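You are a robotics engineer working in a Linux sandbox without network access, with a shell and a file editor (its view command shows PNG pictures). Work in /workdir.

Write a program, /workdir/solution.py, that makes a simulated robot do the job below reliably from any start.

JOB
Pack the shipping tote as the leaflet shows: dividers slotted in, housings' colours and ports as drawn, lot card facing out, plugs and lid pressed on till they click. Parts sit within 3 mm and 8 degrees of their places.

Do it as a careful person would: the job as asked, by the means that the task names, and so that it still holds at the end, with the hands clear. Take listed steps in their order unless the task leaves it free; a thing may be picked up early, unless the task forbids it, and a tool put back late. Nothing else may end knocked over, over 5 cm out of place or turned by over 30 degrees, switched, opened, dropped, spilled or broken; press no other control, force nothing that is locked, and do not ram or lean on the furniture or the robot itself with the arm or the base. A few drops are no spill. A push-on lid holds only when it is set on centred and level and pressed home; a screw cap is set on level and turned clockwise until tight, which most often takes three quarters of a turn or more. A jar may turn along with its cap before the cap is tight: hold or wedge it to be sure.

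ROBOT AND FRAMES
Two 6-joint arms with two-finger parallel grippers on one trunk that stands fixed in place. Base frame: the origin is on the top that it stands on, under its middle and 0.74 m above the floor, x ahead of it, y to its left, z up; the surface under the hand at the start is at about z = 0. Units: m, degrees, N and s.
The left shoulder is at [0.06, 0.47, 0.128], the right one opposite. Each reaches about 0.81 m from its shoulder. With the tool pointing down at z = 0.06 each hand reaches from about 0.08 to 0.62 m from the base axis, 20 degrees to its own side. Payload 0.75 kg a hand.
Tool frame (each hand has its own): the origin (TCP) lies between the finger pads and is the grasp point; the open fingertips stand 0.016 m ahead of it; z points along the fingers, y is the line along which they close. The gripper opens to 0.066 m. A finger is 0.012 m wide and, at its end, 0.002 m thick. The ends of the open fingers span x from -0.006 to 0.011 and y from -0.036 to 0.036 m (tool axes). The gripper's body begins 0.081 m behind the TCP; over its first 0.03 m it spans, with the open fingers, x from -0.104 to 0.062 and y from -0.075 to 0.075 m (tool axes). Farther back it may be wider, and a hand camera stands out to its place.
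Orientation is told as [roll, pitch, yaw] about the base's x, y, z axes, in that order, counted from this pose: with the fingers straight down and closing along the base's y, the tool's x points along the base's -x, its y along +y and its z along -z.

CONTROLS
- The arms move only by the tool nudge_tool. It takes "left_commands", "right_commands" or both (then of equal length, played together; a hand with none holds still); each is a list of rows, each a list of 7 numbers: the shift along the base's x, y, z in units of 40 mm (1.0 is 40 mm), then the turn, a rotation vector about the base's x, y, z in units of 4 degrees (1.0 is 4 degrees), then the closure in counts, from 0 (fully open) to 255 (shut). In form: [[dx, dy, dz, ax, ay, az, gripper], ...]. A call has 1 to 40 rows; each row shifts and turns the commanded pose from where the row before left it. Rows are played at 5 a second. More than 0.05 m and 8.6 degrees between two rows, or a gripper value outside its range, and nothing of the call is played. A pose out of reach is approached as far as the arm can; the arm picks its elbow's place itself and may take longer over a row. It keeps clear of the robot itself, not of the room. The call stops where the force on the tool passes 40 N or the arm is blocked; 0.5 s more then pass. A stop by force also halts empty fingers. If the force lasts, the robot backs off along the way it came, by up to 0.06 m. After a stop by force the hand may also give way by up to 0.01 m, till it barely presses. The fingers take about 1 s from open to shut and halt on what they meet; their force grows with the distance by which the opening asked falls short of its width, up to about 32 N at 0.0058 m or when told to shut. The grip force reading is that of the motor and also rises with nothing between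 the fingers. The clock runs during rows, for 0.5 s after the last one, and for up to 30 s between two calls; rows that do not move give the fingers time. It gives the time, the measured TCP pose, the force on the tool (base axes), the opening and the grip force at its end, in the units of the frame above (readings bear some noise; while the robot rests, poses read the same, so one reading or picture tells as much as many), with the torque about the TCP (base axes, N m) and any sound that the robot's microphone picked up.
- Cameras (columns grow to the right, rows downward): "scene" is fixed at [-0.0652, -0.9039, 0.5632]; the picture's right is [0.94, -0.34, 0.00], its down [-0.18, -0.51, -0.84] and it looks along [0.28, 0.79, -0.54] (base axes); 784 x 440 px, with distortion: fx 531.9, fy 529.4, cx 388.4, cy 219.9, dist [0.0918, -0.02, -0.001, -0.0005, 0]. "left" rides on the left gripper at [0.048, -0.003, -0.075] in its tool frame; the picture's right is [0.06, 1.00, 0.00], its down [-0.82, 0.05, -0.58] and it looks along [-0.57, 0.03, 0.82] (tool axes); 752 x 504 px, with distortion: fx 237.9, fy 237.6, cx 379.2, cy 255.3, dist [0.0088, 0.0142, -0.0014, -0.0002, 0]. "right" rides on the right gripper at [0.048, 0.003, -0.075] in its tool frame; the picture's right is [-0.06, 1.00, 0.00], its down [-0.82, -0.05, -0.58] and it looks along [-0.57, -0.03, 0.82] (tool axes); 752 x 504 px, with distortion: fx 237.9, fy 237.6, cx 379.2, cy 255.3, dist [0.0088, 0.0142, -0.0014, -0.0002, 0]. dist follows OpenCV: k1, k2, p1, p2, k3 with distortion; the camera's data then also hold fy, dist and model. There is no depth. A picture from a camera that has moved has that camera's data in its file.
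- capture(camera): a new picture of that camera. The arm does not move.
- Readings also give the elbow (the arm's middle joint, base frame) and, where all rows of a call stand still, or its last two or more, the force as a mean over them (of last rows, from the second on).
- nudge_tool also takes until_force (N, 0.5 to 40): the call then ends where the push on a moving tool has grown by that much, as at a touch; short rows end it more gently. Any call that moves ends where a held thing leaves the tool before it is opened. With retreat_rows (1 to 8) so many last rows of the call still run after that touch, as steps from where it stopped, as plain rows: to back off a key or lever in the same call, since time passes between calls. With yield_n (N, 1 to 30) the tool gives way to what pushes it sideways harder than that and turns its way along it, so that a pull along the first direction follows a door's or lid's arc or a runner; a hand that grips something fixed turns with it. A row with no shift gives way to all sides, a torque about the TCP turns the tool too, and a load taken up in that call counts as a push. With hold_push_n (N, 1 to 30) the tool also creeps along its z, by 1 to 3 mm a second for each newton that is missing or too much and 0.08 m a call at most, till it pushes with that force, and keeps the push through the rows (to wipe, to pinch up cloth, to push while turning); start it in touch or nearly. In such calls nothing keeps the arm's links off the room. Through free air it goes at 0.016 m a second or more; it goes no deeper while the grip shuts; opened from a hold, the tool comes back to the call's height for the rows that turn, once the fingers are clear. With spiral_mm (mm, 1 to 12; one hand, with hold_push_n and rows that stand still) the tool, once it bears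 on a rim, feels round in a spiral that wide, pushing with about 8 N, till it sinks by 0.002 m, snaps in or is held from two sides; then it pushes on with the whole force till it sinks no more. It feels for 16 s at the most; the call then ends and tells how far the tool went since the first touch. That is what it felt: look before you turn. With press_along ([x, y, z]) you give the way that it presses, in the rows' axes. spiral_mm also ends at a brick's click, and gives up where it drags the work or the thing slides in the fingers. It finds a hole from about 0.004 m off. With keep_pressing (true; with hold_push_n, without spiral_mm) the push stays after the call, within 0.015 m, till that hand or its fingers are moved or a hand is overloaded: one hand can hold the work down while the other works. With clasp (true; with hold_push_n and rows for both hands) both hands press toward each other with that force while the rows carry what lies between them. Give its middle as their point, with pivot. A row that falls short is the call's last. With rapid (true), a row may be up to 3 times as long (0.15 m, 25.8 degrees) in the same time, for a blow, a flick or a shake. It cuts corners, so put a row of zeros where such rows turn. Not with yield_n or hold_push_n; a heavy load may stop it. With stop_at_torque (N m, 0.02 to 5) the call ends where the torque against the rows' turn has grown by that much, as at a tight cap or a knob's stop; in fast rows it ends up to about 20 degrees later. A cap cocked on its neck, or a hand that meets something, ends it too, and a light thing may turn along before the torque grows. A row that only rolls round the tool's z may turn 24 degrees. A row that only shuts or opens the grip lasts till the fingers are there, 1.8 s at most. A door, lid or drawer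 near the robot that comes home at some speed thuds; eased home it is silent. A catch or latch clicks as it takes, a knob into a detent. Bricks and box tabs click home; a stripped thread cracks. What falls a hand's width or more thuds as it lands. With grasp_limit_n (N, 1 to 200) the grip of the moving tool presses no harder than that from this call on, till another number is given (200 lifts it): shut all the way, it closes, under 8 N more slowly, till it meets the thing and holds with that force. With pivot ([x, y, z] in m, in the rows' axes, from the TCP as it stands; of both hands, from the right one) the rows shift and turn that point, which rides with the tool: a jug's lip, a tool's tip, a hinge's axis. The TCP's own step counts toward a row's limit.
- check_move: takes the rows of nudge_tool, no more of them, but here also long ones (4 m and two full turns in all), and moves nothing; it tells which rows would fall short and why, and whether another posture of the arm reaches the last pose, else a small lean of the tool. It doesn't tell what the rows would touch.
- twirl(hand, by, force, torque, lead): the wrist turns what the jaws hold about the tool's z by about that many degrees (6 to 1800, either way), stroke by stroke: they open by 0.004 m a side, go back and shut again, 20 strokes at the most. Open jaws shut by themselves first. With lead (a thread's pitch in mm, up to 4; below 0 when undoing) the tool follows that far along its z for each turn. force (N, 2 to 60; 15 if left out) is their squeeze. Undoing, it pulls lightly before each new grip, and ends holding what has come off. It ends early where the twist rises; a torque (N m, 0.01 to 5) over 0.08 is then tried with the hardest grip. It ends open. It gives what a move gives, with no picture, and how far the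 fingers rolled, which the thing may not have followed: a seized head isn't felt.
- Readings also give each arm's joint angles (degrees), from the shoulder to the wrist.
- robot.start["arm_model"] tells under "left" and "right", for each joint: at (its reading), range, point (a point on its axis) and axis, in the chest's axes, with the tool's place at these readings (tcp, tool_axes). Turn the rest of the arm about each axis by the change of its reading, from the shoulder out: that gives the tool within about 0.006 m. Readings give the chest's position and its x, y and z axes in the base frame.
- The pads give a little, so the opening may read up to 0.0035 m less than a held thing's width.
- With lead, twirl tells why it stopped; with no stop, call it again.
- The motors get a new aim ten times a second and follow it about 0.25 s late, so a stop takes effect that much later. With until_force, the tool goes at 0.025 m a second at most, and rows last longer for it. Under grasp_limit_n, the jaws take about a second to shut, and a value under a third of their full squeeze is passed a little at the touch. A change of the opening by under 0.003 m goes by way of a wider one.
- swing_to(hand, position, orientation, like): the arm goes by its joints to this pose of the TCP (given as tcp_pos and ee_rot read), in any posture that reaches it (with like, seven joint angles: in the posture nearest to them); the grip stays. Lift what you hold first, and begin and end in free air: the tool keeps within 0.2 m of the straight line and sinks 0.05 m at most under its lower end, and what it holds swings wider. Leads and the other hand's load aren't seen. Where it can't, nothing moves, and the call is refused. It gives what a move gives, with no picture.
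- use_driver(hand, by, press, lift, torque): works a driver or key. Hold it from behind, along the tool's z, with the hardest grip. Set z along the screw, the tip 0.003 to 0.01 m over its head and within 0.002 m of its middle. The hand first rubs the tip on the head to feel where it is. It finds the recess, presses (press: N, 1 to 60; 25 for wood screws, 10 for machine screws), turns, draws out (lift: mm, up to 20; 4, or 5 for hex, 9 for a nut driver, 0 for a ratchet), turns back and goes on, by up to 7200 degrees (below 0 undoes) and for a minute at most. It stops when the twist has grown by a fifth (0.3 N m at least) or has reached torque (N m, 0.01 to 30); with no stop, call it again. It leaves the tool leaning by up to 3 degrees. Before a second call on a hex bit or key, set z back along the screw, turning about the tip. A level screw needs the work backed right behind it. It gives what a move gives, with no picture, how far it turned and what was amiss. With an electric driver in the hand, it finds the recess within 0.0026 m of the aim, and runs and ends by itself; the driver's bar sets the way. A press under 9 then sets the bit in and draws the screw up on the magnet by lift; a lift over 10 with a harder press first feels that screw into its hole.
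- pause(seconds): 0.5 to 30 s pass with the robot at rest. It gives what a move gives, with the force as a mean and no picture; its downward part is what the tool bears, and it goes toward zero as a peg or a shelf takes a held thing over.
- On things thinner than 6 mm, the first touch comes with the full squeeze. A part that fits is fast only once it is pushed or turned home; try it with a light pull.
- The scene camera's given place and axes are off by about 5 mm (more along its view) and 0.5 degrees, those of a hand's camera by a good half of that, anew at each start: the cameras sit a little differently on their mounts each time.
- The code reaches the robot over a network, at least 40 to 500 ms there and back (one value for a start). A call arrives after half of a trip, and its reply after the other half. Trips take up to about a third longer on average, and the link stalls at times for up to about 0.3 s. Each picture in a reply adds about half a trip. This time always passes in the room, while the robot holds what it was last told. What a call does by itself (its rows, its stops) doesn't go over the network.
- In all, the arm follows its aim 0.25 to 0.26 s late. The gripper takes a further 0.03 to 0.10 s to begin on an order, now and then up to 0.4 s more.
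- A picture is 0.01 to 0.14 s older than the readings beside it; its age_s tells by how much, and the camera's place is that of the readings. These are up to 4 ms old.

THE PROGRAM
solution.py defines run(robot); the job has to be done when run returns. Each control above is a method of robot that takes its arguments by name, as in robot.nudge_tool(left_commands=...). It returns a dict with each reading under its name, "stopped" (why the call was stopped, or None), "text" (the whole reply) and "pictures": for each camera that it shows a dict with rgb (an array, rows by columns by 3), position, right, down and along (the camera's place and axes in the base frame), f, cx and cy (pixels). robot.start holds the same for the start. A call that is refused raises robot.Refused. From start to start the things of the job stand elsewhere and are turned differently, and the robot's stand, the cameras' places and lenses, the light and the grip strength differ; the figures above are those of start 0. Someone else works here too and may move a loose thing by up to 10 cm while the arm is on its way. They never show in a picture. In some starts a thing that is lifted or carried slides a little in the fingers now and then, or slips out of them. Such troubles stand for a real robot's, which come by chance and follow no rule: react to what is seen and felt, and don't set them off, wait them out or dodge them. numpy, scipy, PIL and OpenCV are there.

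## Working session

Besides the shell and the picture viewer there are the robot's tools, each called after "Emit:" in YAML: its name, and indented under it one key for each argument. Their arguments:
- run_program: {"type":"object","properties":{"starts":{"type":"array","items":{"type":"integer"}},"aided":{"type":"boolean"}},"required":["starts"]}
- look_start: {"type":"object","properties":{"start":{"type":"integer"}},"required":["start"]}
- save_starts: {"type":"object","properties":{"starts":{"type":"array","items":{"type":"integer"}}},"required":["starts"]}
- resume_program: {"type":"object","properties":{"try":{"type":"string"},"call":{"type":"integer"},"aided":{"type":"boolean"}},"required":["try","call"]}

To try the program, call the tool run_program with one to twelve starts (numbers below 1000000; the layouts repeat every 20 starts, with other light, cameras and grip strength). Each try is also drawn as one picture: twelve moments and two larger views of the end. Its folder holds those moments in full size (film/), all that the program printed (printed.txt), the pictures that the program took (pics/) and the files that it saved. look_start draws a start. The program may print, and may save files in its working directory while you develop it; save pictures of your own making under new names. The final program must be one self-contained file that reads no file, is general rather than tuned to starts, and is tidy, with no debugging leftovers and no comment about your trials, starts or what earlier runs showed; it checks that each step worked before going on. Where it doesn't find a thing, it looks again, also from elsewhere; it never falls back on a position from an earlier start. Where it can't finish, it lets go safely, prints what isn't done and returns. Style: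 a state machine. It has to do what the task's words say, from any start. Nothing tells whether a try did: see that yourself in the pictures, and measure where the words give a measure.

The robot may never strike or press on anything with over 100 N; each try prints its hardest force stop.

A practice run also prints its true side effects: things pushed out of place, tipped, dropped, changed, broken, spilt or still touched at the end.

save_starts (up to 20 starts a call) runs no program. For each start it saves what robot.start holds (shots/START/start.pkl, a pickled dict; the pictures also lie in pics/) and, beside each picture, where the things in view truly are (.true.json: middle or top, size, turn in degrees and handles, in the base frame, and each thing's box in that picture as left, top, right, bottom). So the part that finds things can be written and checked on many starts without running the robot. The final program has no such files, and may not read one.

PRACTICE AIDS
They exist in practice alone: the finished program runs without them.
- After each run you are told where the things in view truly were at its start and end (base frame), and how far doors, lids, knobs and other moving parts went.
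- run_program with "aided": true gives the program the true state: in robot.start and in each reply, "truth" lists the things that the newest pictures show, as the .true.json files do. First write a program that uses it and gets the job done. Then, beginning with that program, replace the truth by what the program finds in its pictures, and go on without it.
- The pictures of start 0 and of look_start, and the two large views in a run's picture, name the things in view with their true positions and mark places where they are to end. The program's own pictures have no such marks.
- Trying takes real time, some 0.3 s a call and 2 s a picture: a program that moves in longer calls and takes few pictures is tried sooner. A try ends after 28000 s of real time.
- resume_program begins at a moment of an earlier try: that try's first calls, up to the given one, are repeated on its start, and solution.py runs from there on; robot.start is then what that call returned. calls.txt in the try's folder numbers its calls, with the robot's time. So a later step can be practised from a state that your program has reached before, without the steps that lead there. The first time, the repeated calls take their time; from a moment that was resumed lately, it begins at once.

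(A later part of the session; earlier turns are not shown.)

```bash
cd /workdir && grep -n CHOOSE runs/015_start6/log.txt | head -3; ./lg 015_start6 50 125 | head -120
```

```text
21: 50 CHOOSE t=77 long(221,310,20 y103) [0. 0.] left cost 0.0 lean 0 
 50 tote left FAIL 0.00 0
 50 oran(77,-182,10 y-139) purp(263,-253,10 y-12) plug(284,-545,11 y109) plug(516,-320,11 y25) purp(322,-183,9 y47) plug(262,-143,11 y177) plug(319,-3
 50 CHOOSE t=77 long(221,310,20 y103) [0. 0.] left cost 0.0 lean 0 
 52 measure left 1.00 65 [ 1.3 -0.3 0.1 -0.2 -1.1 -0.1] 
 54 measure left 1.00 147 [0. 0.1 0.5 0. 0. 0. ] 
 56 grip 1.7
 58 at [-2.6 0.2 56.1 -0.6 0.9 -0.2] F [-1.5 4.1 0.6] w1.7 
 60 tote right 0.86 320 [-0.1 0.3 0.9 0.1 0. -0. ]
 60 held right 1.00 69 [1.9 0.5 1.3 0.3 1.3 0.6] 
 61 tote left 0.99 145 [-0.1 -0. 0.8 0.1 0. -0. ]
 61 held left 0.98 128 [ 0.2 -0.4 0.3 0.1 -0.3 -0.5] 
 62 at [ 1.1 -0.4 47.2 -0.1 0.2 0.3] F [ 1.7 -3.8 -0.6] w1.7 
 63 tote right 0.86 312 [ 0.1 -0.1 0.1 0. -0. -0. ]
 63 held right 0.99 81 [-0.4 -0.2 0.6 0. 0.1 0.3] 
 64 tote left 0.93 128 [ 0.1 0.2 0.2 0.1 -0. -0. ]
 64 held left 0.97 128 [ 0. 0.1 0. -0.2 -0.1 -0.3] 
 65 at [ 0.7 0.2 44.5 0. -0.1 -0.2] F [ 2.2 -3.9 -0.1] w1.7 
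 66 at [-1. 0.2 40. 0.1 0.2 -0.2] F [ 0.5 -1.2 3.7] w1.7 
 67 at [-2.3 -0.9 37.4 -0.3 0.7 -0.3] F [-1.1 1.6 1.7] w1.7 
 68 at [-1.7 0.3 32.8 -0.1 0.6 -0.2] F [-0.2 -0.1 3.8] w1.7 {'push': 6, }
 69 at [-1.6 0.4 32.7 -0.1 0.6 -0.2] F [-1.8 2.5 0.1] w1.7 
 69 SEAT False {'feel': False}
 70 at [ 0.4 0.6 41.9 -0.2 0.2 0.1] F [ 0.4 -0.5 -2.3] w1.7 
 71 tote right 0.87 360 [ 0.1 0.2 -0.1 -0.1 0. 0. ]
 71 held right 0.93 94 [-0.4 0.3 -0.4 0.7 2.3 -1.3] 
 72 tote left 0.96 124 [ 0.1 -0.4 0. 0. -0. 0. ]
 72 held left 0.97 151 [-0.4 -0.2 0.3 -0.4 0.8 1.4] 
 73 at [ 1.2 0.7 44.8 0.1 0.6 0.2] F [ 2.5 -4. -1.2] w1.7 
 74 at [ 0.7 0.9 43.7 0.5 0.2 0.2] F [ 2. -3. 0.3] w1.7 
 75 at [-0.5 -0.3 39.4 0.4 0.3 0.1] F [-0.2 0. 0.5] w1.7 
 76 at [-1.6 -1.2 38.6 0. 0.7 -0.1] F [-1.9 1.2 3.1] w1.7 
 77 at [-1.5 -1. 38.1 0. 0.7 -0.1] F [0.4 0.9 4.4] w1.7 
 78 at [-0.7 0.2 33.6 0.2 0.7 0.3] F [-0.8 -0.5 4.2] w1.7 {'push': 6, }
 79 at [-0.6 0.2 33.4 0.1 0.7 0.3] F [-0.7 1.9 1.2] w1.7 
 79 SEAT False {'feel': True}
 80 at [ 0.8 0.2 42.3 -0.5 0.2 -0.2] F [ 0.5 -0.5 -1.6] w1.7 
 81 tote right 0.88 366 [ 0.1 -0.2 -0. -0. 0. -0. ]
 81 held right 0.93 91 [-0.9 -0.4 -0.6 0.1 2.4 -1.3] 
 82 tote left 0.96 130 [ 0. 0.2 0.2 0.1 -0. 0. ]
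 82 held left 0.98 154 [-0.1 0.2 9.6 -0.2 0.8 1. ] 
 83 at [-1. 0.4 44.4 -0. 0.9 -0. ] F [ 2.3 -3.5 -0.4] w1.7 
 84 at [-0. -0.2 43.7 0.4 -0.2 -0.1] F [ 1.5 -3. -0.6] w1.7 
 85 at [-0.4 -0.7 39.7 -0. 0.2 0.1] F [-0.5 -0.3 0.4] w1.7 
 86 at [-2. -1.9 37.4 -0.2 0.5 -0.2] F [-0.3 1.7 3.1] w1.7 
 87 at [-0.7 -0.9 35.8 -0. 0.3 0.1] F [ 0.9 -0.3 4.6] w1.7 {'push': 6, }
 88 at [-0.6 -0.5 35.4 0.1 0.3 0.1] F [-0.6 2.3 0.3] w1.7 
 88 SEAT False {'feel': True}
 89 at [ 0.4 1.3 41.7 -0.1 0.2 -0. ] F [ 0. -1.6 -1.8] w1.7 
 90 tote right 0.88 366 [-0. 0. 0. -0. -0. -0.]
 90 held right 0.93 90 [-0.4 -0. -0. 0.1 1.4 -0.8] 
 91 tote left 0.97 144 [-0.1 -0. -0.2 0.1 0. -0. ]
 91 held left 0.96 78 [-0.2 0. -0. -0.2 0.4 0.7] 
 92 at [ 0.6 0.5 44.6 0.3 0.1 -0.2] F [ 1.5 -3.2 -1.1] w1.7 
 93 at [-0.3 -0.1 39.6 -0.3 0.4 -0.1] F [0. 1. 0.5] w1.7 
 94 at [-0.4 -0.1 39.2 -0.3 0.5 -0.1] F [0.4 0.2 3.6] w1.7 
 95 at [-1.1 -1. 36.4 -0.6 0.8 -0.2] F [-0.9 0. 2.9] w1.7 
 96 at [-0.8 -0.2 35.7 -0.5 0.7 -0.1] F [ 1. -0.8 5.7] w1.7 {'push': 6, }
 97 at [-0.7 0.2 35.5 -0.4 0.7 0. ] F [0.1 0.6 2. ] w1.7 
 97 SEAT False {'feel': True}
 97 PRINT insert: the long divider does not go in
 98 at [ 0.1 1.2 84.3 -0.6 0.9 0.6] F [-0.1 -0.5 -2.3] w1.7 
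101 tote left 0.91 384 [-0.6 0.3 -0.5 -0.1 0.1 0. ]
102 at [-3.1 -1.3 63.7 -1.9 0.7 -0. ] F [ 1.9 -3.9 -1.1] w1.7 
104 tote right 0.84 300 [-0.1 -1.2 0. -0. -0. -0. ]
104 held right 1.00 62 [-0.7 -0.4 -0.8 0.1 1.5 -0.8] 
105 tote left 1.00 154 [ 0.3 0.5 0.8 0.2 -0.1 -0.1]
105 held left 0.96 128 [-3.8 -0.2 9.9 -0.1 4.4 0.7] 
106 at [-0.6 0.2 48.9 0.1 0.1 -0. ] F [ 1.7 -2. -1.4] w1.7 
107 tote right 0.82 278 [ 0. -0. 0. 0. -0. -0.]
107 held right 0.97 84 [ 4. -3.1 -6.4 -0.5 -2.7 1.3] 
108 tote left 0.98 154 [ 0.2 0.4 0.3 0.2 -0. -0. ]
108 held left 0.44 51 [-0.5 -0.1 -0. 0.2 2.1 -1.4] FAIL
109 at [-0.2 -0.9 42.3 -0.3 -1.3 0.6] F [-1.8 2.1 -1.1] w1.7 
110 at [ 0.8 -0.4 43.3 -0. -0.6 0.1] F [-1.4 2.8 0.3] w1.7 
111 at [ 0.9 -0.2 43.5 0.1 -0.7 0.1] F [-1.6 2.3 -0.1] w1.7 
112 at [ 0.1 -1.2 39.2 -0.3 -0.1 -0.2] F [-0.2 0.1 0.8] w1.7 
113 at [-0.1 -1.2 37.1 -0.5 -0. -0.3] F [0.3 1.2 0.8] w1.7 
114 at [ 1.5 0.7 33.3 0. -0.3 0. ] F [0.3 0.1 5. ] w1.7 {'push': 6, }
115 at [ 1.6 0.7 33.1 -0.1 -0.3 -0. ] F [-1.1 3.2 2.2] w1.7 
115 SEAT False {'feel': False}
116 at [ 1.7 0.9 40.8 -0.4 0.2 -0.2] F [ 0.8 1.1 -1.9] w1.7 
117 tote right 0.85 330 [ 0.6 0.4 -0.1 -0. -0. -0. ]
117 held right 0.99 104 [ 0.6 1.5 -1. 0.9 0.7 -1.2] 
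118 tote left 0.90 141 [-0.1 -0.3 -0.2 0. 0. -0. ]
118 held left 0.41 59 [ 8.4 1. 1. -0.7 -26.2 1.1] FAIL
119 at [ 1.2 1.1 44.9 0.9 0.3 -0.3] F [ 1.8 -2.7 -1.7] w1.7 
120 at [ 0.8 -0.4 45.4 0.1 -0.2 -0.3] F [ 1.1 -2.9 -1.8] w1.7 
121 at [-0.2 0.6 45.2 0.3 0.2 0.1] F [0. 0.8 0.7] w1.7 
122 at [-0.6 0.6 44.4 0.2 0.3 0.2] F [0.5 0. 1.1] w1.7 
123 at [ 0.2 0.4 43.1 0.2 0. 0.4] F [1.2 0. 1.4] w1.7 
124 at [ 0. -0.8 41.5 0.1 0.1 -0.3] F [ 0.8 -0.2 4.1] w1.7 
125 at [-0.3 -0.9 35.9 -0.4 0.5 -0.3] F [0.3 0.7 3.4] w1.7 
```

```bash
cd /workdir && rm -f v/m.png && python3 - <<'E'
import sys;sys.path.insert(0,'dev')
from rp import *
run='015_start6'
m=load(f'runs/{run}/solution.py')
ims=[]
for n in (71,72):
    p=replay(m,run,n);v=m.VIEWS[n];a=p.leg.arm
    h=a.held.within(a.tool);t=m.Thing(m.TOTE,p.scene.tote)
    im=show(m,v,[h,t],2,dim=False)
    ims.append(im)
mont([ims[0][100:800,250:1300],ims[1][200:900,200:1250]],1,'v/m.png')
E
for s in 0 1 2 3 4 5 7; do echo == $s; grep -E "push|SEAT" runs/015_start$s/log.txt | head -8 | sed "s/'press_along': \[0, 0, -1\]//; s/  */ /g" | cut -c1-110; done
```

```text
== 0
 73 at [-0.4 0.3 18.9 0.2 0.6 0.2] F [ 0.5 -0.2 1.1] w1.8 {'hold_push_n': 6, }
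 74 SEAT False {'feel': False}
 83 at [ 1.5 1.2 33.2 -0.5 0.5 -0.4] F [-0.4 0.5 2.9] w1.8 {'hold_push_n': 6, }
 84 SEAT False {'feel': True}
 92 at [ 1.4 0.4 31.4 0. -0.9 -0.1] F [-0.4 0.8 2.4] w1.8 {'hold_push_n': 6, }
 93 SEAT False {'feel': True}
101 at [ 1.7 0.6 23.2 -0.2 0. -0.2] F [-0.6 0.6 2.2] w1.8 {'hold_push_n': 6, }
102 SEAT False {'feel': True}
== 1
 71 at [ 0. -0. 31.4 0. -1. 0.2] F [ 0.9 -1.1 4.3] w1.7 {'hold_push_n': 6, }
 72 SEAT False {'feel': False}
 79 at [ 0.5 0.6 32.3 -0.1 -1.6 0.2] F [ 0.6 -1.3 3.5] w1.7 {'hold_push_n': 6, }
 80 SEAT False {'feel': True}
 88 at [ 0.7 -0.1 31.7 0.4 -0.4 0.2] F [ 1. -1.2 3.8] w1.7 {'hold_push_n': 6, }
 89 SEAT False {'feel': True}
101 at [-1. 0.8 32.1 -0.1 -0.4 0.3] F [-0.3 0.6 3.4] w1.7 {'hold_push_n': 6, }
102 SEAT False {'feel': True}
== 2
 77 SEAT False {'feel': False}
 88 at [ 1.2 -0.3 30.7 1. 0. -0.3] F [ 0.1 -0.4 11.1] w2.2 {'hold_push_n': 6, }
 89 SEAT False {'feel': True}
 96 at [ 1. 0.4 27.9 0.3 -0.6 -0.3] F [-0.6 -0.2 3.8] w2.2 {'hold_push_n': 6, }
 97 SEAT False {'feel': True}
108 at [ 0.4 0.8 32.5 0.3 0.1 -0.1] F [-0.2 0.8 2.8] w2.2 {'hold_push_n': 6, }
109 SEAT False {'feel': True}
124 at [ 1.4 0.5 32.3 -0.3 0.1 -0.3] F [0.5 0.6 4. ] w2.2 {'hold_push_n': 6, }
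== 3
 77 at [ 0.4 0.5 32.4 -0.5 0. -0.2] F [0.9 0. 3.8] w1.9 {'hold_push_n': 6, }
 78 SEAT False {'feel': False}
 87 at [ 3.7 2.3 31.2 0.3 -0.8 -0.4] F [-0.4 1. 1.2] w1.9 {'hold_push_n': 6, , 'spiral_mm': 3}
 88 at [ 5.3 3.5 30.8 0.7 -1.3 -0.3] F [-1.2 0.6 10.8] w1.9 {'hold_push_n': 6, }
 89 SEAT False {'feel': True}
 99 at [ 5.6 2.9 31.2 -0.1 -0.1 -0.2] F [-2. 3.3 7.5] w1.9 {'hold_push_n': 6, , 'spiral_mm': 3}
100 at [ 5.8 3.1 31.3 0. 0. -0.2] F [-2.9 4.5 7. ] w1.9 {'hold_push_n': 6, }
101 SEAT False {'feel': True}
== 4
 80 at [-0. -0.6 21.3 -0.6 0. -0.1] F [ 0. -0.3 0.6] w2.2 {'hold_push_n': 6, }
 81 SEAT False {'feel': False}
 87 at [-1.2 -0.3 21.9 0.6 -0.7 0.1] F [ 0.3 -0.6 0.7] w2.2 {'hold_push_n': 6, }
 88 SEAT False {'feel': True}
 94 at [ 0.3 -0.4 22.1 0.6 -0.7 -0.1] F [-0.2 0.1 0.9] w2.2 {'hold_push_n': 6, }
 95 SEAT False {'feel': True}
107 at [-1. -1.5 20.6 0.1 -0.5 -0.1] F [0. 0.1 1.3] w2.2 {'hold_push_n': 6, }
108 SEAT False {'feel': True}
== 5
 73 at [ 1.5 0.5 31.9 0.6 -0.9 0.2] F [ 0.7 -1.7 3.1] w1.9 {'hold_push_n': 6, }
 74 SEAT False {'feel': False}
 86 at [ 0.1 0.5 33.6 -0.3 -0.5 -0.2] F [ 0.7 -0.9 3.2] w1.9 {'hold_push_n': 6, }
 87 SEAT False {'feel': True}
 94 at [ 0.6 -0.4 19.8 -0. -0.4 -0.1] F [ 0.3 -1.9 -0.2] w1.9 {'hold_push_n': 6, }
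 95 SEAT False {'feel': True}
103 at [ 2. -0.4 32.3 0.2 -0.8 -0.5] F [-0.3 -0.9 3. ] w1.9 {'hold_push_n': 6, }
104 SEAT False {'feel': True}
== 7
 76 at [ 0.1 0.8 32.8 1. -1.2 -0.2] F [ 0.3 -1. 4.1] w1.9 {'hold_push_n': 6, }
 77 SEAT False {'feel': False}
 85 at [ 1.1 0.2 31.7 -0.4 -0.9 0.4] F [-1.1 -0.3 3.9] w1.9 {'hold_push_n': 6, }
 86 SEAT False {'feel': True}
 95 at [ 0.6 -0. 18.7 -0.3 -0.5 -0.2] F [ 1. -0.5 0.9] w1.9 {'hold_push_n': 6, }
 96 SEAT False {'feel': True}
103 at [-1.9 0.2 20.5 0.5 -1.4 -0.3] F [-0.1 0.1 1.4] w1.9 {'hold_push_n': 6, }
104 SEAT False {'feel': True}
```

View /workdir/v/m.png

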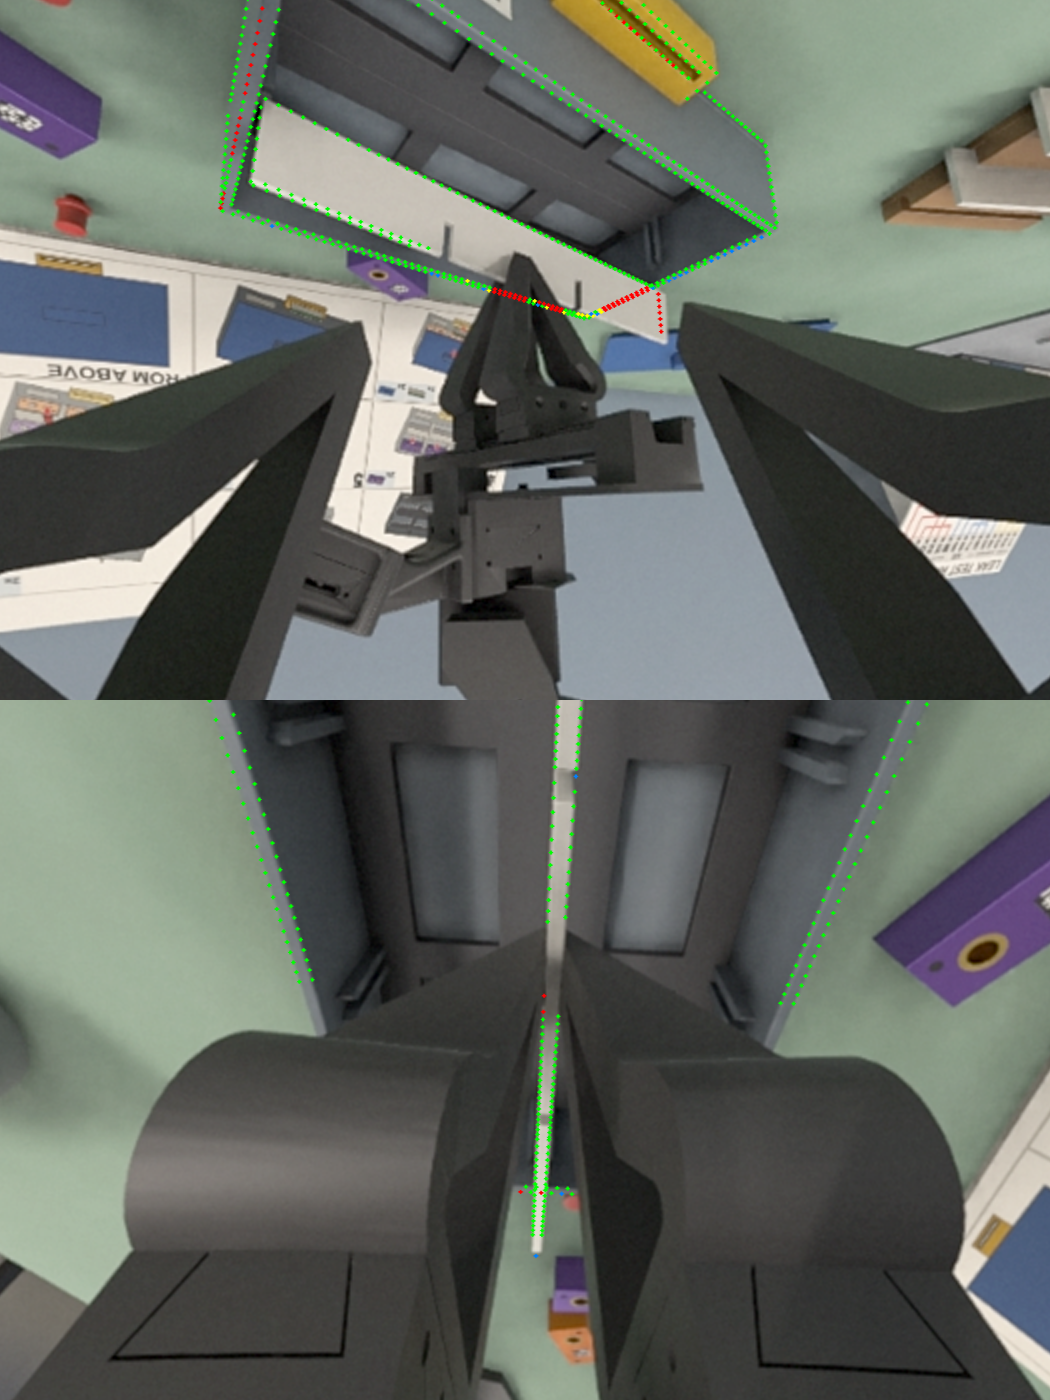

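```bash
cd /workdir && rm -f v/m.png && python3 - <<'E'
import sys;sys.path.insert(0,'dev')
from rp import *
run='015_start6'
L=recs(run)
for n in (63,64,68,71,72):
    print(n,L[n][0],[t for t in L[n][2].get('truth',[]) if 'long' in str(t) or 'tote' in str(t)])
ims=[]
for r,n in (('015_start6',72),):
    im=pic(r,n);ims.append(cv2.resize(im[70:170,460:580],None,fx=5,fy=5,interpolation=cv2.INTER_CUBIC));ims.append(cv2.resize(im[0:100,330:450],None,fx=5,fy=5,interpolation=cv2.INTER_CUBIC))
im=pic(run,71);ims.append(cv2.resize(im[120:220,400:520],None,fx=5,fy=5,interpolation=cv2.INTER_CUBIC))
ims.append(cv2.resize(pic(run,72),(600,402)))
mont([gam(i,.7) for i in ims],2,'v/m.png')
E
```

```text
63 capture [{'name': 'shipping tote', 'centre': [0.268, 0.027, 0.025], 'size': [0.232, 0.154, 0.05], 'yaw': -102.0, 'tilt': 0, 'foot_top_z': [0.0, 0.05]}, {'name': 'long divider', 'centre': [0.276, 0.026, 0.073], 'size': [0.222, 0.003, 0.032], 'yaw': -101.0, 'tilt': 1, 'foot_top_z': [0.056, 0.089]}]
64 capture [{'name': 'shipping tote', 'centre': [0.268, 0.027, 0.025], 'size': [0.232, 0.154, 0.05], 'yaw': -102.0, 'tilt': 0, 'foot_top_z': [0.0, 0.05]}, {'name': 'long divider', 'centre': [0.276, 0.026, 0.073], 'size': [0.222, 0.003, 0.032], 'yaw': -101.0, 'tilt': 1, 'foot_top_z': [0.056, 0.089]}]
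68 nudge_tool [{'name': 'shipping tote', 'centre': [0.268, 0.027, 0.025], 'size': [0.232, 0.154, 0.05], 'yaw': -102.0, 'tilt': 0, 'foot_top_z': [0.0, 0.05]}, {'name': 'long divider', 'centre': [0.277, 0.028, 0.058], 'size': [0.222, 0.003, 0.032], 'yaw': -102.0, 'tilt': 4, 'foot_top_z': [0.033, 0.082]}]
71 capture [{'name': 'shipping tote', 'centre': [0.268, 0.027, 0.025], 'size': [0.232, 0.154, 0.05], 'yaw': -102.0, 'tilt': 0, 'foot_top_z': [0.0, 0.05]}, {'name': 'long divider', 'centre': [0.276, 0.026, 0.067], 'size': [0.222, 0.003, 0.032], 'yaw': -101.0, 'tilt': 4, 'foot_top_z': [0.043, 0.091]}]
72 capture [{'name': 'shipping tote', 'centre': [0.268, 0.027, 0.025], 'size': [0.232, 0.154, 0.05], 'yaw': -102.0, 'tilt': 0, 'foot_top_z': [0.0, 0.05]}, {'name': 'long divider', 'centre': [0.276, 0.026, 0.067], 'size': [0.222, 0.003, 0.032], 'yaw': -101.0, 'tilt': 4, 'foot_top_z': [0.043, 0.091]}]
```

View /workdir/v/m.png

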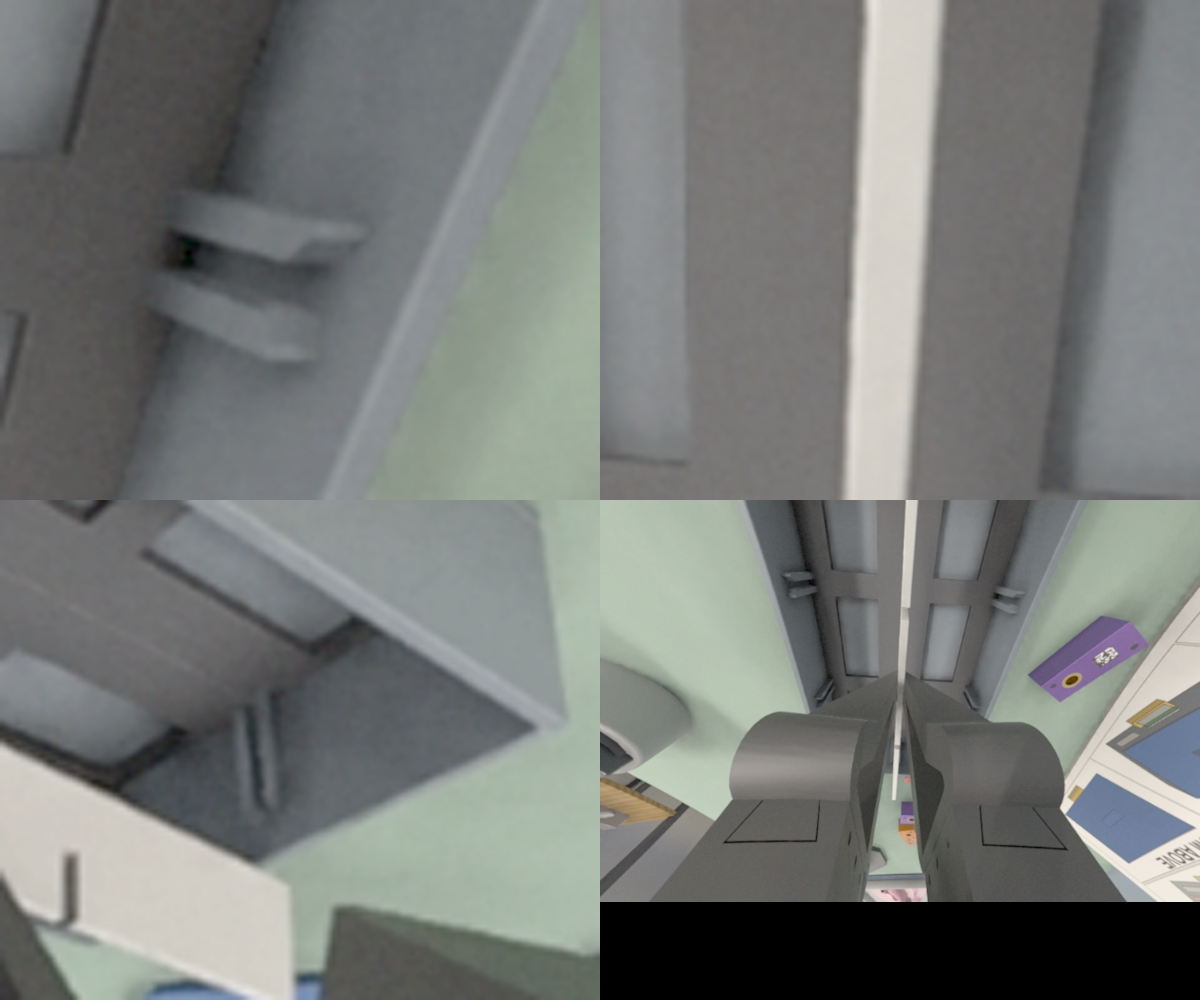

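```bash
cd /workdir && cat >> dev/rp.py <<'E'
def truth(L,n,*names):
    return ' | '.join('%s %s y%d t%d z%s'%(t['name'].split()[0],np.rint(np.array(t['centre'])*1e3).astype(int),t['yaw'],t['tilt'],np.rint(np.array(t['foot_top_z'])*1e3).astype(int)) for t in L[n][2].get('truth',[]) if any(x in t['name'] for x in names))
E
python3 - <<'E'
import sys;sys.path.insert(0,'dev')
from rp import *
for s,ns in ((0,(73,83)),(1,(67,71,79)),(2,(76,88)),(3,(77,)),(5,(73,86)),(7,(76,85))):
    L=recs('015_start%d'%s)
    for n in ns: print(s,n,truth(L,n,'long','tote'))
E
./lg 015_start1 56 72; ./lg 015_start7 58 76
```

```text
0 73 shipping [234  34  25] y-97 t0 z[ 0 50] | long [242  33  35] y-97 t3 z[13 58]
0 83 shipping [234  35  25] y-97 t0 z[ 0 50] | long [243  30  50] y-98 t9 z[17 82]
1 67 shipping [285  75  25] y120 t0 z[ 0 50] | long [277  70  67] y-60 t1 z[51 83]
1 71 shipping [285  75  25] y120 t0 z[ 0 50] | long [277  72  56] y-60 t5 z[30 82]
1 79 shipping [285  75  25] y120 t0 z[ 0 50] | long [277  71  58] y-60 t4 z[33 82]
2 76 shipping [341  57  25] y-84 t0 z[ 0 50] | long [353  56  61] y-84 t3 z[41 82]
2 88 shipping [340  62  25] y-84 t0 z[ 0 50] | long [351  58  46] y-85 t11 z[ 9 82]
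3 77 shipping [311  83  25] y-89 t0 z[ 0 50] | long [320  82  48] y-90 t9 z[14 82]
5 73 shipping [282  68  25] y94 t0 z[ 0 50] | long [273  69  57] y-86 t5 z[32 82] | tote [474 403  14] y-32 t0 z[ 0 28]
5 86 shipping [282  68  25] y94 t0 z[ 0 50] | long [272  68  58] y-86 t4 z[34 82] | tote [474 403  14] y-32 t0 z[ 0 28]
7 76 shipping [210 102  25] y104 t0 z[ 0 50] | long [201 101  58] y-76 t4 z[34 82]
7 85 shipping [210 102  25] y104 t0 z[ 0 50] | long [201 101  57] y-75 t5 z[32 82]
 56 grip 1.7
 58 at [ 0.3 4. 56.5 -0.4 -1. -0. ] F [-1.9 2.2 -0.6] w1.7 
 60 tote right 0.96 266 [ 0.5 -0.8 0.9 -0.2 -0.1 -0.1]
 60 held right 0.95 74 [ 2. 0.4 0.6 0.3 0.8 -0.1] 
 61 tote left 1.00 135 [-0.1 -0. 0.8 -0. 0. -0. ]
 61 held left 0.93 89 [-0.1 -0.2 0.1 -0. 0.2 0.2] 
 62 at [ 0.6 -2.3 50.4 0.2 0. 0.1] F [ 1.1 -2.9 -0.5] w1.7 
 63 tote right 0.95 260 [ 0. -0.1 0.1 -0.1 0. 0. ]
 63 held right 1.00 63 [-0.5 0.3 0.5 0.1 -0.1 -0.1] 
 64 tote left 0.99 130 [-0. 0.1 -0.3 -0. 0. -0. ]
 64 held left 0.90 104 [-0. -0.3 0.2 0.1 0.1 0. ] 
 65 at [ 0.6 -1.6 44.5 -0. -0.2 -0.2] F [0.6 0.6 1.8] w1.7 
 66 at [ 1.1 -0.2 42.6 0.1 -0.4 -0.3] F [-0.8 0.8 0.2] w1.7 
 67 at [-0.7 1. 42.3 0.4 0. -0.1] F [ 0.1 1.6 -0.4] w1.7 
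 68 at [-0.4 0.3 42.4 0.3 -0.2 -0.1] F [0. 1.4 0.8] w1.7 
 69 at [ 0.2 -0.3 40.1 0.1 -0.5 0.2] F [-0.6 1.5 3.7] w1.7 
 70 at [ 1.2 -0.2 36.2 0. -1.1 0.2] F [0. 1.8 2.7] w1.7 
 71 at [ 0. -0. 31.4 0. -1. 0.2] F [ 0.9 -1.1 4.3] w1.7 {'push': 6, }
 72 at [ 0. -0.1 31.4 -0.1 -1. 0.2] F [-0.4 0.8 1.7] w1.7 
 72 SEAT False {'feel': False}
 58 tote left 0.80 140 [-0.9 -0. 0.6 0. 0.1 0. ]
 58 remember lot (247,350,25 y101) unsure
 58 remember lid(508,437,8 y56) 
 58 remember lot (247,350,25 y101) unsure
 58 remember shor(280,357,21 y101) 
 58 remember shor(314,364,20 y101) 
 58 remember long(347,371,20 y101) 
 58 CHOOSE t=96 long(347,371,20 y101) [0. 0.] left cost 0.0 lean 0 
 60 measure left 0.98 64 [ 0.7 0.7 0. 0.2 -0.4 -0.1] 
 62 measure left 0.99 78 [ 0.2 -0. 0. -0.1 0. -0. ] 
 64 grip 1.9
 66 at [ 2.7 -0.2 60.7 -0.6 -1. -0. ] F [-1. 3. -0.7] w1.9 
 68 tote right 0.81 355 [-0.5 0.7 -0.5 -0. -0.2 0. ]
 68 held right 1.00 72 [ 0.2 -0.1 1.1 0.9 0.6 -0.3] 
 69 tote left 0.99 113 [ 0.3 -0.2 0.3 -0.1 -0. -0.1]
 69 held left 0.89 89 [ 1. 0.4 -0.8 -0.4 -0.7 0.3] 
 70 at [-0.4 -1.7 49. -0. -0.2 0.3] F [-0.4 0.4 1.3] w1.9 
 71 tote right 0.81 343 [ 0. -0.1 -0.1 -0. -0. -0. ]
 71 held right 1.00 76 [-0.1 -0. -0.1 -0.3 -0.1 -0.2] 
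 72 tote left 1.00 102 [-0. -0.4 0.3 -0.1 0. -0. ]
 72 held left 0.85 88 [ 0.8 0. -1.3 0.1 -0.4 0.2] 
 73 at [-0.7 0.2 44.6 0.6 -0.3 -0.2] F [-0.2 0.1 1.7] w1.9 
 74 at [ 0.8 1.2 39.1 1. -1.1 -0.3] F [-0.5 0.4 1.7] w1.9 
 75 at [ 0.5 1. 38.4 1. -1.1 -0.3] F [0.9 0.4 3.8] w1.9 
 76 at [ 0.1 0.8 32.8 1. -1.2 -0.2] F [ 0.3 -1. 4.1] w1.9 {'push': 6, }
```

```bash
cd /workdir && python3 - <<'E'
from ed import *
sub('88','''    """A part's pose in the tote, how far above that it first may touch, and its push."""''',
'''    """A part's pose in the tote, how far above that it first may touch, and its push.

    A divider passes the rim turned by its skew, which gives both its ends room.
    """''',
'''    clicks: bool = False
''','''    clicks: bool = False
    skew: float = 0.0
''',
'''shift(z=0.009), 0.041, 6)],
    [Place(SHORT_DIVIDER, standing(x, 0, 90 * DEG, 0.009), 0.041, 6) for x in (-0.038, 0.038)],''',
'''shift(z=0.009), 0.041, 6, skew=14 * DEG)],
    [Place(SHORT_DIVIDER, standing(x, 0, 90 * DEG, 0.009), 0.041, 6, skew=22 * DEG)
     for x in (-0.038, 0.038)],''',
'raised(target, 0.04)[:3, 3]','np.r_[target[:2, 3], 0.075]')
cut('88','    def seat(','    def release(','''    def seat(self, arm, goal, place, feel):
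        """Dips the part into its place, feeling round if asked to; tells if it is home."""
        foot, clicks = arm.held.pose[:3, 3], arm.clicks
        inside = place.entry - (4 if place.skew else 2.5) * MM

        def height():
            return -arm.miss(goal, foot)[2]

        def entered():
            return height() < inside or arm.clicks > clicks

        over = arm.dipped(arm.posture(raised(goal, inside + 2 * MM)), 1.8 * (inside - place.entry))
        arm.settle(self.scene.calibration.tool(arm.name, over), foot, twist=0.5 * DEG)
        straight = arm.q[5]
        if place.skew:
            arm.roll_to(self.planner.freer_roll(arm, place.skew))
        for _ in range(3):
            if not entered():
                arm.dip(min(height() - inside + 1.5 * MM, 2.4 * (place.entry - inside)))
        if place.skew:
            arm.roll_to(straight)
        if not entered() and not feel:
            return False
        if entered():
            arm.press(place.push if arm.clicks == clicks else 3, height())
        if feel and height() > 2.5 * MM and arm.clicks == clicks:
            arm.press(place.push, spiral_mm=3)
            arm.press(place.push, height())
        home = arm.clicks > clicks if place.clicks else height() < 2.5 * MM
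        arm.ease(3 if home and place.clicks else place.push)
        return home

''')
sub('50','''    def press(self, newtons, **options):
        """Creeps down until the tool pushes with this force."""
        self._play([self.aim] * 6, hold_push_n''','''    def roll_to(self, angle):
        """Turns the last joint alone to a reading."""
        for _ in range(2):
            if abs(self.q[5] - angle) > 0.4 * DEG:
                self.follow([np.r_[self.q[:5], angle]])

    def press(self, newtons, depth=0.0, **options):
        """Creeps down, for long enough to go so deep, until the tool pushes with this force."""
        rows = 6 + int(max(depth, 0) / 0.0024)
        self._play([self.aim] * rows, hold_push_n''')
sub('80','''    def withdraw(self, arm):''','''    def freer_roll(self, arm, angle):
        """The last joint's reading after a turn by this angle, to the side with more room."""
        postures = [arm.q + side * angle * np.eye(6)[5] for side in (1, -1)]
        near = nearby(self._surroundings(arm), arm.tool[:3, 3], 0.3)
        return max(postures, key=lambda q: (arm.allows(q), clearance(
            apply(self.scene.calibration.tool(arm.name, q), HAND_POINTS), near)))[5]

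    def withdraw(self, arm):''')
E
echo "Packer.PATIENCE=5" > dev/imp.py; python3 build.py dev/wrap.py dev/x4.py dev/imp.py
```

```text
(no output)
```

Emit:
run_program:
  starts: [0,1,2,3,5,6]
  aided: true

```text
start 0: the program ran to its end; ended at 812 s after 459 calls; force stops 0; side effects: none; picture: runs/016_start0/film.png
truly, at the start (base frame, m): shipping tote middle [0.234, 0.033, 0.025], turned -97.0 degrees; long divider middle [0.235, 0.339, 0.021], turned -86.0 degrees; short divider middle [0.201, 0.336, 0.021], turned -86.0 degrees; short divider middle [0.167, 0.334, 0.021], turned -86.0 degrees; lot card middle [0.133, 0.331, 0.025], turned -86.0 degrees; valve housing middle [0.399, 0.082, 0.011], turned 151.0 degrees; valve housing middle [0.183, -0.396, 0.011], turned -156.0 degrees; valve housing middle [0.362, -0.169, 0.011], turned -44.0 degrees; valve housing middle [0.218, -0.501, 0.011], turned 100.0 degrees; valve housing middle [0.386, -0.016, 0.011], turned -40.0 degrees; valve housing middle [0.241, -0.197, 0.011], turned -161.0 degrees; port plug middle [0.09, -0.103, 0.011], turned -152.0 degrees; port plug middle [0.297, -0.277, 0.011], turned -121.0 degrees; port plug middle [0.401, -0.343, 0.011], turned 80.0 degrees; port plug middle [0.42, -0.124, 0.011], turned 31.0 degrees; port plug middle [0.42, -0.451, 0.011], turned 146.0 degrees
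truly, at the end (base frame, m): shipping tote middle [0.234, 0.064, 0.025], turned -77.0 degrees; long divider middle [0.242, 0.066, 0.025], turned -77.0 degrees; short divider middle [0.251, 0.029, 0.025], turned 13.0 degrees; short divider middle [0.234, 0.103, 0.025], turned 13.0 degrees; lot card middle [0.127, 0.331, 0.025], turned -86.0 degrees; valve housing middle [0.274, 0.074, 0.015], turned -77.0 degrees; valve housing middle [0.257, 0.147, 0.015], turned -77.0 degrees; valve housing middle [0.291, 0.0, 0.015], turned -77.0 degrees; valve housing middle [0.218, -0.501, 0.011], turned 100.0 degrees; valve housing middle [0.21, 0.059, 0.015], turned -77.0 degrees; valve housing middle [0.228, -0.015, 0.015], turned -77.0 degrees; port plug middle [0.09, -0.103, 0.011], turned -152.0 degrees; port plug middle [0.297, -0.277, 0.011], turned -121.0 degrees; port plug middle [0.401, -0.343, 0.011], turned 80.0 degrees; port plug middle [0.42, -0.124, 0.011], turned 31.0 degrees; port plug middle [0.42, -0.451, 0.011], turned 146.0 degrees
Not done: orange housing, plug, plug, plug, plug, plug, plug, lot card

start 1: the program ran to its end; ended at 716 s after 324 calls; force stops 0; side effects: none; picture: runs/016_start1/film.png
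truly, at the start (base frame, m): shipping tote middle [0.285, 0.075, 0.025], turned 120.0 degrees; long divider middle [0.239, 0.353, 0.021], turned -58.0 degrees; short divider middle [0.21, 0.335, 0.021], turned -58.0 degrees; short divider middle [0.181, 0.317, 0.021], turned -58.0 degrees; lot card middle [0.152, 0.3, 0.025], turned -58.0 degrees; valve housing middle [0.147, -0.336, 0.011], turned -109.0 degrees; valve housing middle [0.258, -0.46, 0.011], turned -168.0 degrees; valve housing middle [0.332, -0.288, 0.011], turned -168.0 degrees; valve housing middle [0.54, -0.326, 0.011], turned 138.0 degrees; valve housing middle [0.079, -0.143, 0.011], turned 71.0 degrees; valve housing middle [0.1, -0.055, 0.011], turned 137.0 degrees; port plug middle [0.31, -0.181, 0.011], turned 31.0 degrees; port plug middle [0.243, -0.103, 0.011], turned 13.0 degrees; port plug middle [0.417, -0.152, 0.011], turned 85.0 degrees; port plug middle [0.294, -0.131, 0.011], turned -138.0 degrees; port plug middle [0.142, -0.252, 0.011], turned 169.0 degrees
truly, at the end (base frame, m): shipping tote middle [0.297, 0.066, 0.025], turned 119.0 degrees; long divider middle [0.29, 0.063, 0.025], turned -61.0 degrees; short divider middle [0.259, 0.253, 0.01], turned -11.0 degrees; short divider middle [0.271, 0.096, 0.025], turned 29.0 degrees; lot card middle [0.153, 0.3, 0.025], turned -58.0 degrees; valve housing middle [0.258, -0.46, 0.011], turned -168.0 degrees; valve housing middle [0.332, -0.288, 0.011], turned -168.0 degrees; valve housing middle [0.54, -0.326, 0.011], turned 138.0 degrees; valve housing middle [0.079, -0.143, 0.011], turned 71.0 degrees; valve housing middle [0.1, -0.055, 0.011], turned 137.0 degrees; port plug middle [0.31, -0.181, 0.011], turned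 31.0 degrees; port plug middle [0.243, -0.103, 0.011], turned 13.0 degrees; port plug middle [0.417, -0.152, 0.011], turned 85.0 degrees; port plug middle [0.294, -0.131, 0.011], turned -138.0 degrees; port plug middle [0.142, -0.252, 0.011], turned 169.0 degrees; port plug middle [0.27, -0.169, 0.011], turned -115.0 degrees
No short divider can be brought to its place.
Not done: short divider, purple housing, purple housing, purple housin

start 2: the program ran to its end; ended at 226 s after 149 calls; force stops 0; side effects: none; picture: runs/016_start2/film.png
truly, at the start (base frame, m): shipping tote middle [0.341, 0.058, 0.025], turned -84.0 degrees; long divider middle [0.365, 0.378, 0.021], turned -83.0 degrees; short divider middle [0.332, 0.374, 0.021], turned -83.0 degrees; short divider middle [0.298, 0.37, 0.021], turned -83.0 degrees; lot card middle [0.264, 0.366, 0.025], turned -83.0 degrees; valve housing middle [0.366, -0.139, 0.011], turned 147.0 degrees; valve housing middle [0.494, -0.281, 0.011], turned -122.0 degrees; valve housing middle [0.475, -0.018, 0.011], turned 53.0 degrees; valve housing middle [0.383, -0.501, 0.011], turned -82.0 degrees; valve housing middle [0.253, -0.245, 0.011], turned -49.0 degrees; valve housing middle [0.417, -0.284, 0.011], turned -175.0 degrees; port plug middle [0.354, -0.259, 0.011], turned 77.0 degrees; port plug middle [0.199, -0.059, 0.011], turned -173.0 degrees; port plug middle [0.544, -0.358, 0.011], turned 132.0 degrees; port plug middle [0.315, -0.204, 0.011], turned -28.0 degrees; port plug middle [0.295, -0.136, 0.011], turned -32.0 degrees
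truly, at the end (base frame, m): shipping tote middle [0.34, 0.058, 0.025], turned -84.0 degrees; long divider middle [0.349, 0.059, 0.025], turned -84.0 degrees; short divider middle [0.377, 0.266, 0.002], turned -45.0 degrees; short divider middle [0.345, 0.097, 0.025], turned 6.0 degrees; lot card middle [0.261, 0.366, 0.025], turned -84.0 degrees; valve housing middle [0.366, -0.139, 0.011], turned 147.0 degrees; valve housing middle [0.494, -0.281, 0.011], turned -122.0 degrees; valve housing middle [0.475, -0.018, 0.011], turned 53.0 degrees; valve housing middle [0.383, -0.501, 0.011], turned -82.0 degrees; valve housing middle [0.253, -0.245, 0.011], turned -49.0 degrees; valve housing middle [0.417, -0.284, 0.011], turned -175.0 degrees; port plug middle [0.354, -0.259, 0.011], turned 77.0 degrees; port plug middle [0.199, -0.059, 0.011], turned -173.0 degrees; port plug middle [0.544, -0.358, 0.011], turned 132.0 degrees; port plug middle [0.315, -0.204, 0.011], turned -28.0 degrees; port plug middle [0.295, -0.136, 0.011], turned -32.0 degrees
No short divider can be brought to its place.
Not done: short divider, purple housing, purple housing, purple housin

start 3: the program ran to its end; ended at 558 s after 282 calls; force stops 0; side effects: st short1 is still touched; picture: runs/016_start3/film.png
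truly, at the start (base frame, m): shipping tote middle [0.31, 0.083, 0.025], turned -89.0 degrees; long divider middle [0.279, 0.337, 0.021], turned -115.0 degrees; short divider middle [0.249, 0.352, 0.021], turned -115.0 degrees; short divider middle [0.218, 0.366, 0.021], turned -115.0 degrees; lot card middle [0.187, 0.381, 0.025], turned -115.0 degrees; valve housing middle [0.113, -0.035, 0.011], turned 127.0 degrees; valve housing middle [0.496, -0.469, 0.011], turned 58.0 degrees; valve housing middle [0.346, -0.152, 0.011], turned 9.0 degrees; valve housing middle [0.156, -0.343, 0.011], turned 141.0 degrees; valve housing middle [0.454, 0.01, 0.011], turned -103.0 degrees; valve housing middle [0.154, -0.137, 0.011], turned 91.0 degrees; port plug middle [0.297, -0.241, 0.011], turned 78.0 degrees; port plug middle [0.486, -0.178, 0.011], turned 64.0 degrees; port plug middle [0.378, -0.212, 0.011], turned 129.0 degrees; port plug middle [0.326, -0.077, 0.011], turned -138.0 degrees; port plug middle [0.381, -0.299, 0.011], turned -93.0 degrees
truly, at the end (base frame, m): shipping tote middle [0.304, 0.398, 0.169], turned -90.0 degrees; long divider middle [0.316, 0.398, 0.17], turned -88.0 degrees; short divider middle [0.249, 0.352, 0.021], turned -115.0 degrees; short divider middle [0.314, 0.436, 0.185], turned 0.0 degrees; lot card middle [0.188, 0.381, 0.025], turned -115.0 degrees; valve housing middle [0.113, -0.035, 0.011], turned 127.0 degrees; valve housing middle [0.496, -0.469, 0.011], turned 58.0 degrees; valve housing middle [0.346, -0.152, 0.011], turned 9.0 degrees; valve housing middle [0.156, -0.343, 0.011], turned 141.0 degrees; valve housing middle [0.454, 0.01, 0.011], turned -103.0 degrees; valve housing middle [0.154, -0.137, 0.011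], turned 91.0 degrees; port plug middle [0.297, -0.241, 0.011], turned 78.0 degrees; port plug middle [0.486, -0.178, 0.011], turned 64.0 degrees; port plug middle [0.378, -0.212, 0.011], turned 129.0 degrees; port plug middle [0.326, -0.077, 0.011], turned -138.0 degrees; port plug middle [0.381, -0.299, 0.011], turned -93.0 degrees
Not done: short divider, short divider, purple housing, purple housing

start 5: the program ran to its end; ended at 836 s after 565 calls; force stops 4, the hardest at 50 N; side effects: st plug5 is still touched; picture: runs/016_start5/film.png
truly, at the start (base frame, m): shipping tote middle [0.282, 0.068, 0.025], turned 94.0 degrees; long divider middle [0.254, 0.35, 0.021], turned -72.0 degrees; short divider middle [0.222, 0.34, 0.021], turned -72.0 degrees; short divider middle [0.19, 0.33, 0.021], turned -72.0 degrees; lot card middle [0.157, 0.319, 0.025], turned -72.0 degrees; valve housing middle [0.227, -0.259, 0.011], turned -20.0 degrees; valve housing middle [0.167, -0.129, 0.011], turned 59.0 degrees; valve housing middle [0.118, -0.244, 0.011], turned 35.0 degrees; valve housing middle [0.141, 0.104, 0.011], turned 105.0 degrees; valve housing middle [0.242, -0.125, 0.011], turned 79.0 degrees; valve housing middle [0.053, -0.162, 0.011], turned 23.0 degrees; port plug middle [0.195, -0.189, 0.011], turned 175.0 degrees; port plug middle [0.498, -0.382, 0.011], turned -166.0 degrees; port plug middle [0.454, -0.353, 0.011], turned -64.0 degrees; port plug middle [0.338, -0.243, 0.011], turned -156.0 degrees; port plug middle [0.338, -0.14, 0.011], turned -68.0 degrees
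truly, at the end (base frame, m): shipping tote middle [0.281, 0.067, 0.025], turned 95.0 degrees; long divider middle [0.273, 0.067, 0.025], turned -85.0 degrees; short divider middle [0.276, 0.029, 0.025], turned 5.0 degrees; short divider middle [0.27, 0.105, 0.025], turned 5.0 degrees; lot card middle [0.154, 0.318, 0.025], turned -72.0 degrees; valve housing middle [0.239, 0.063, 0.015], turned 95.0 degrees; valve housing middle [0.246, -0.011, 0.015], turned 95.0 degrees; valve housing middle [0.234, 0.14, 0.015], turned 95.0 degrees; valve housing middle [0.305, 0.07, 0.015], turned 95.0 degrees; valve housing middle [0.312, -0.006, 0.015], turned 95.0 degrees; valve housing middle [0.299, 0.145, 0.015], turned 95.0 degrees; port plug middle [0.247, -0.024, 0.03], turned -176.0 degrees; port plug middle [0.24, 0.05, 0.03], turned 142.0 degrees; port plug middle [0.306, 0.057, 0.03], turned 147.0 degrees; port plug middle [0.235, 0.128, 0.03], turned -74.0 degrees; port plug middle [0.313, -0.019, 0.03], turned -125.0 degrees
Not done: plug, lot card, lid

start 6: the program ran to its end; ended at 712 s after 345 calls; force stops 0; side effects: st short1 is still touched; picture: runs/016_start6/film.png
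truly, at the start (base frame, m): shipping tote middle [0.268, 0.027, 0.025], turned -102.0 degrees; long divider middle [0.217, 0.311, 0.021], turned -76.0 degrees; short divider middle [0.184, 0.303, 0.021], turned -76.0 degrees; short divider middle [0.151, 0.294, 0.021], turned -76.0 degrees; lot card middle [0.118, 0.286, 0.025], turned -76.0 degrees; valve housing middle [0.417, -0.008, 0.011], turned 47.0 degrees; valve housing middle [0.265, -0.252, 0.011], turned -11.0 degrees; valve housing middle [0.323, -0.181, 0.011], turned 48.0 degrees; valve housing middle [0.242, -0.32, 0.011], turned -82.0 degrees; valve housing middle [0.099, -0.096, 0.011], turned 60.0 degrees; valve housing middle [0.078, -0.184, 0.011], turned -138.0 degrees; port plug middle [0.292, -0.541, 0.011], turned -174.0 degrees; port plug middle [0.422, -0.186, 0.011], turned 43.0 degrees; port plug middle [0.519, -0.313, 0.011], turned -13.0 degrees; port plug middle [0.15, -0.14, 0.011], turned 2.0 degrees; port plug middle [0.323, -0.351, 0.011], turned -30.0 degrees
truly, at the end (base frame, m): shipping tote middle [0.273, 0.084, 0.025], turned -70.0 degrees; long divider middle [0.271, 0.084, 0.025], turned -75.0 degrees; short divider middle [0.181, 0.302, 0.021], turned -76.0 degrees; short divider middle [0.272, 0.433, 0.197], turned 0.0 degrees; lot card middle [0.113, 0.285, 0.025], turned -76.0 degrees; valve housing middle [0.433, -0.001, 0.011], turned 45.0 degrees; valve housing middle [0.265, -0.252, 0.011], turned -11.0 degrees; valve housing middle [0.323, -0.181, 0.011], turned 48.0 degrees; valve housing middle [0.242, -0.32, 0.011], turned -82.0 degrees; valve housing middle [0.099, -0.096, 0.011], turned 60.0 degrees; valve housing middle [0.078, -0.184, 0.011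], turned -138.0 degrees; port plug middle [0.292, -0.541, 0.011], turned -174.0 degrees; port plug middle [0.422, -0.186, 0.011], turned 43.0 degrees; port plug middle [0.519, -0.313, 0.011], turned -13.0 degrees; port plug middle [0.15, -0.14, 0.011], turned 2.0 degrees; port plug middle [0.323, -0.351, 0.011], turned -30.0 degrees
Not done: short divider, short divider, purple housing, purple housing
```

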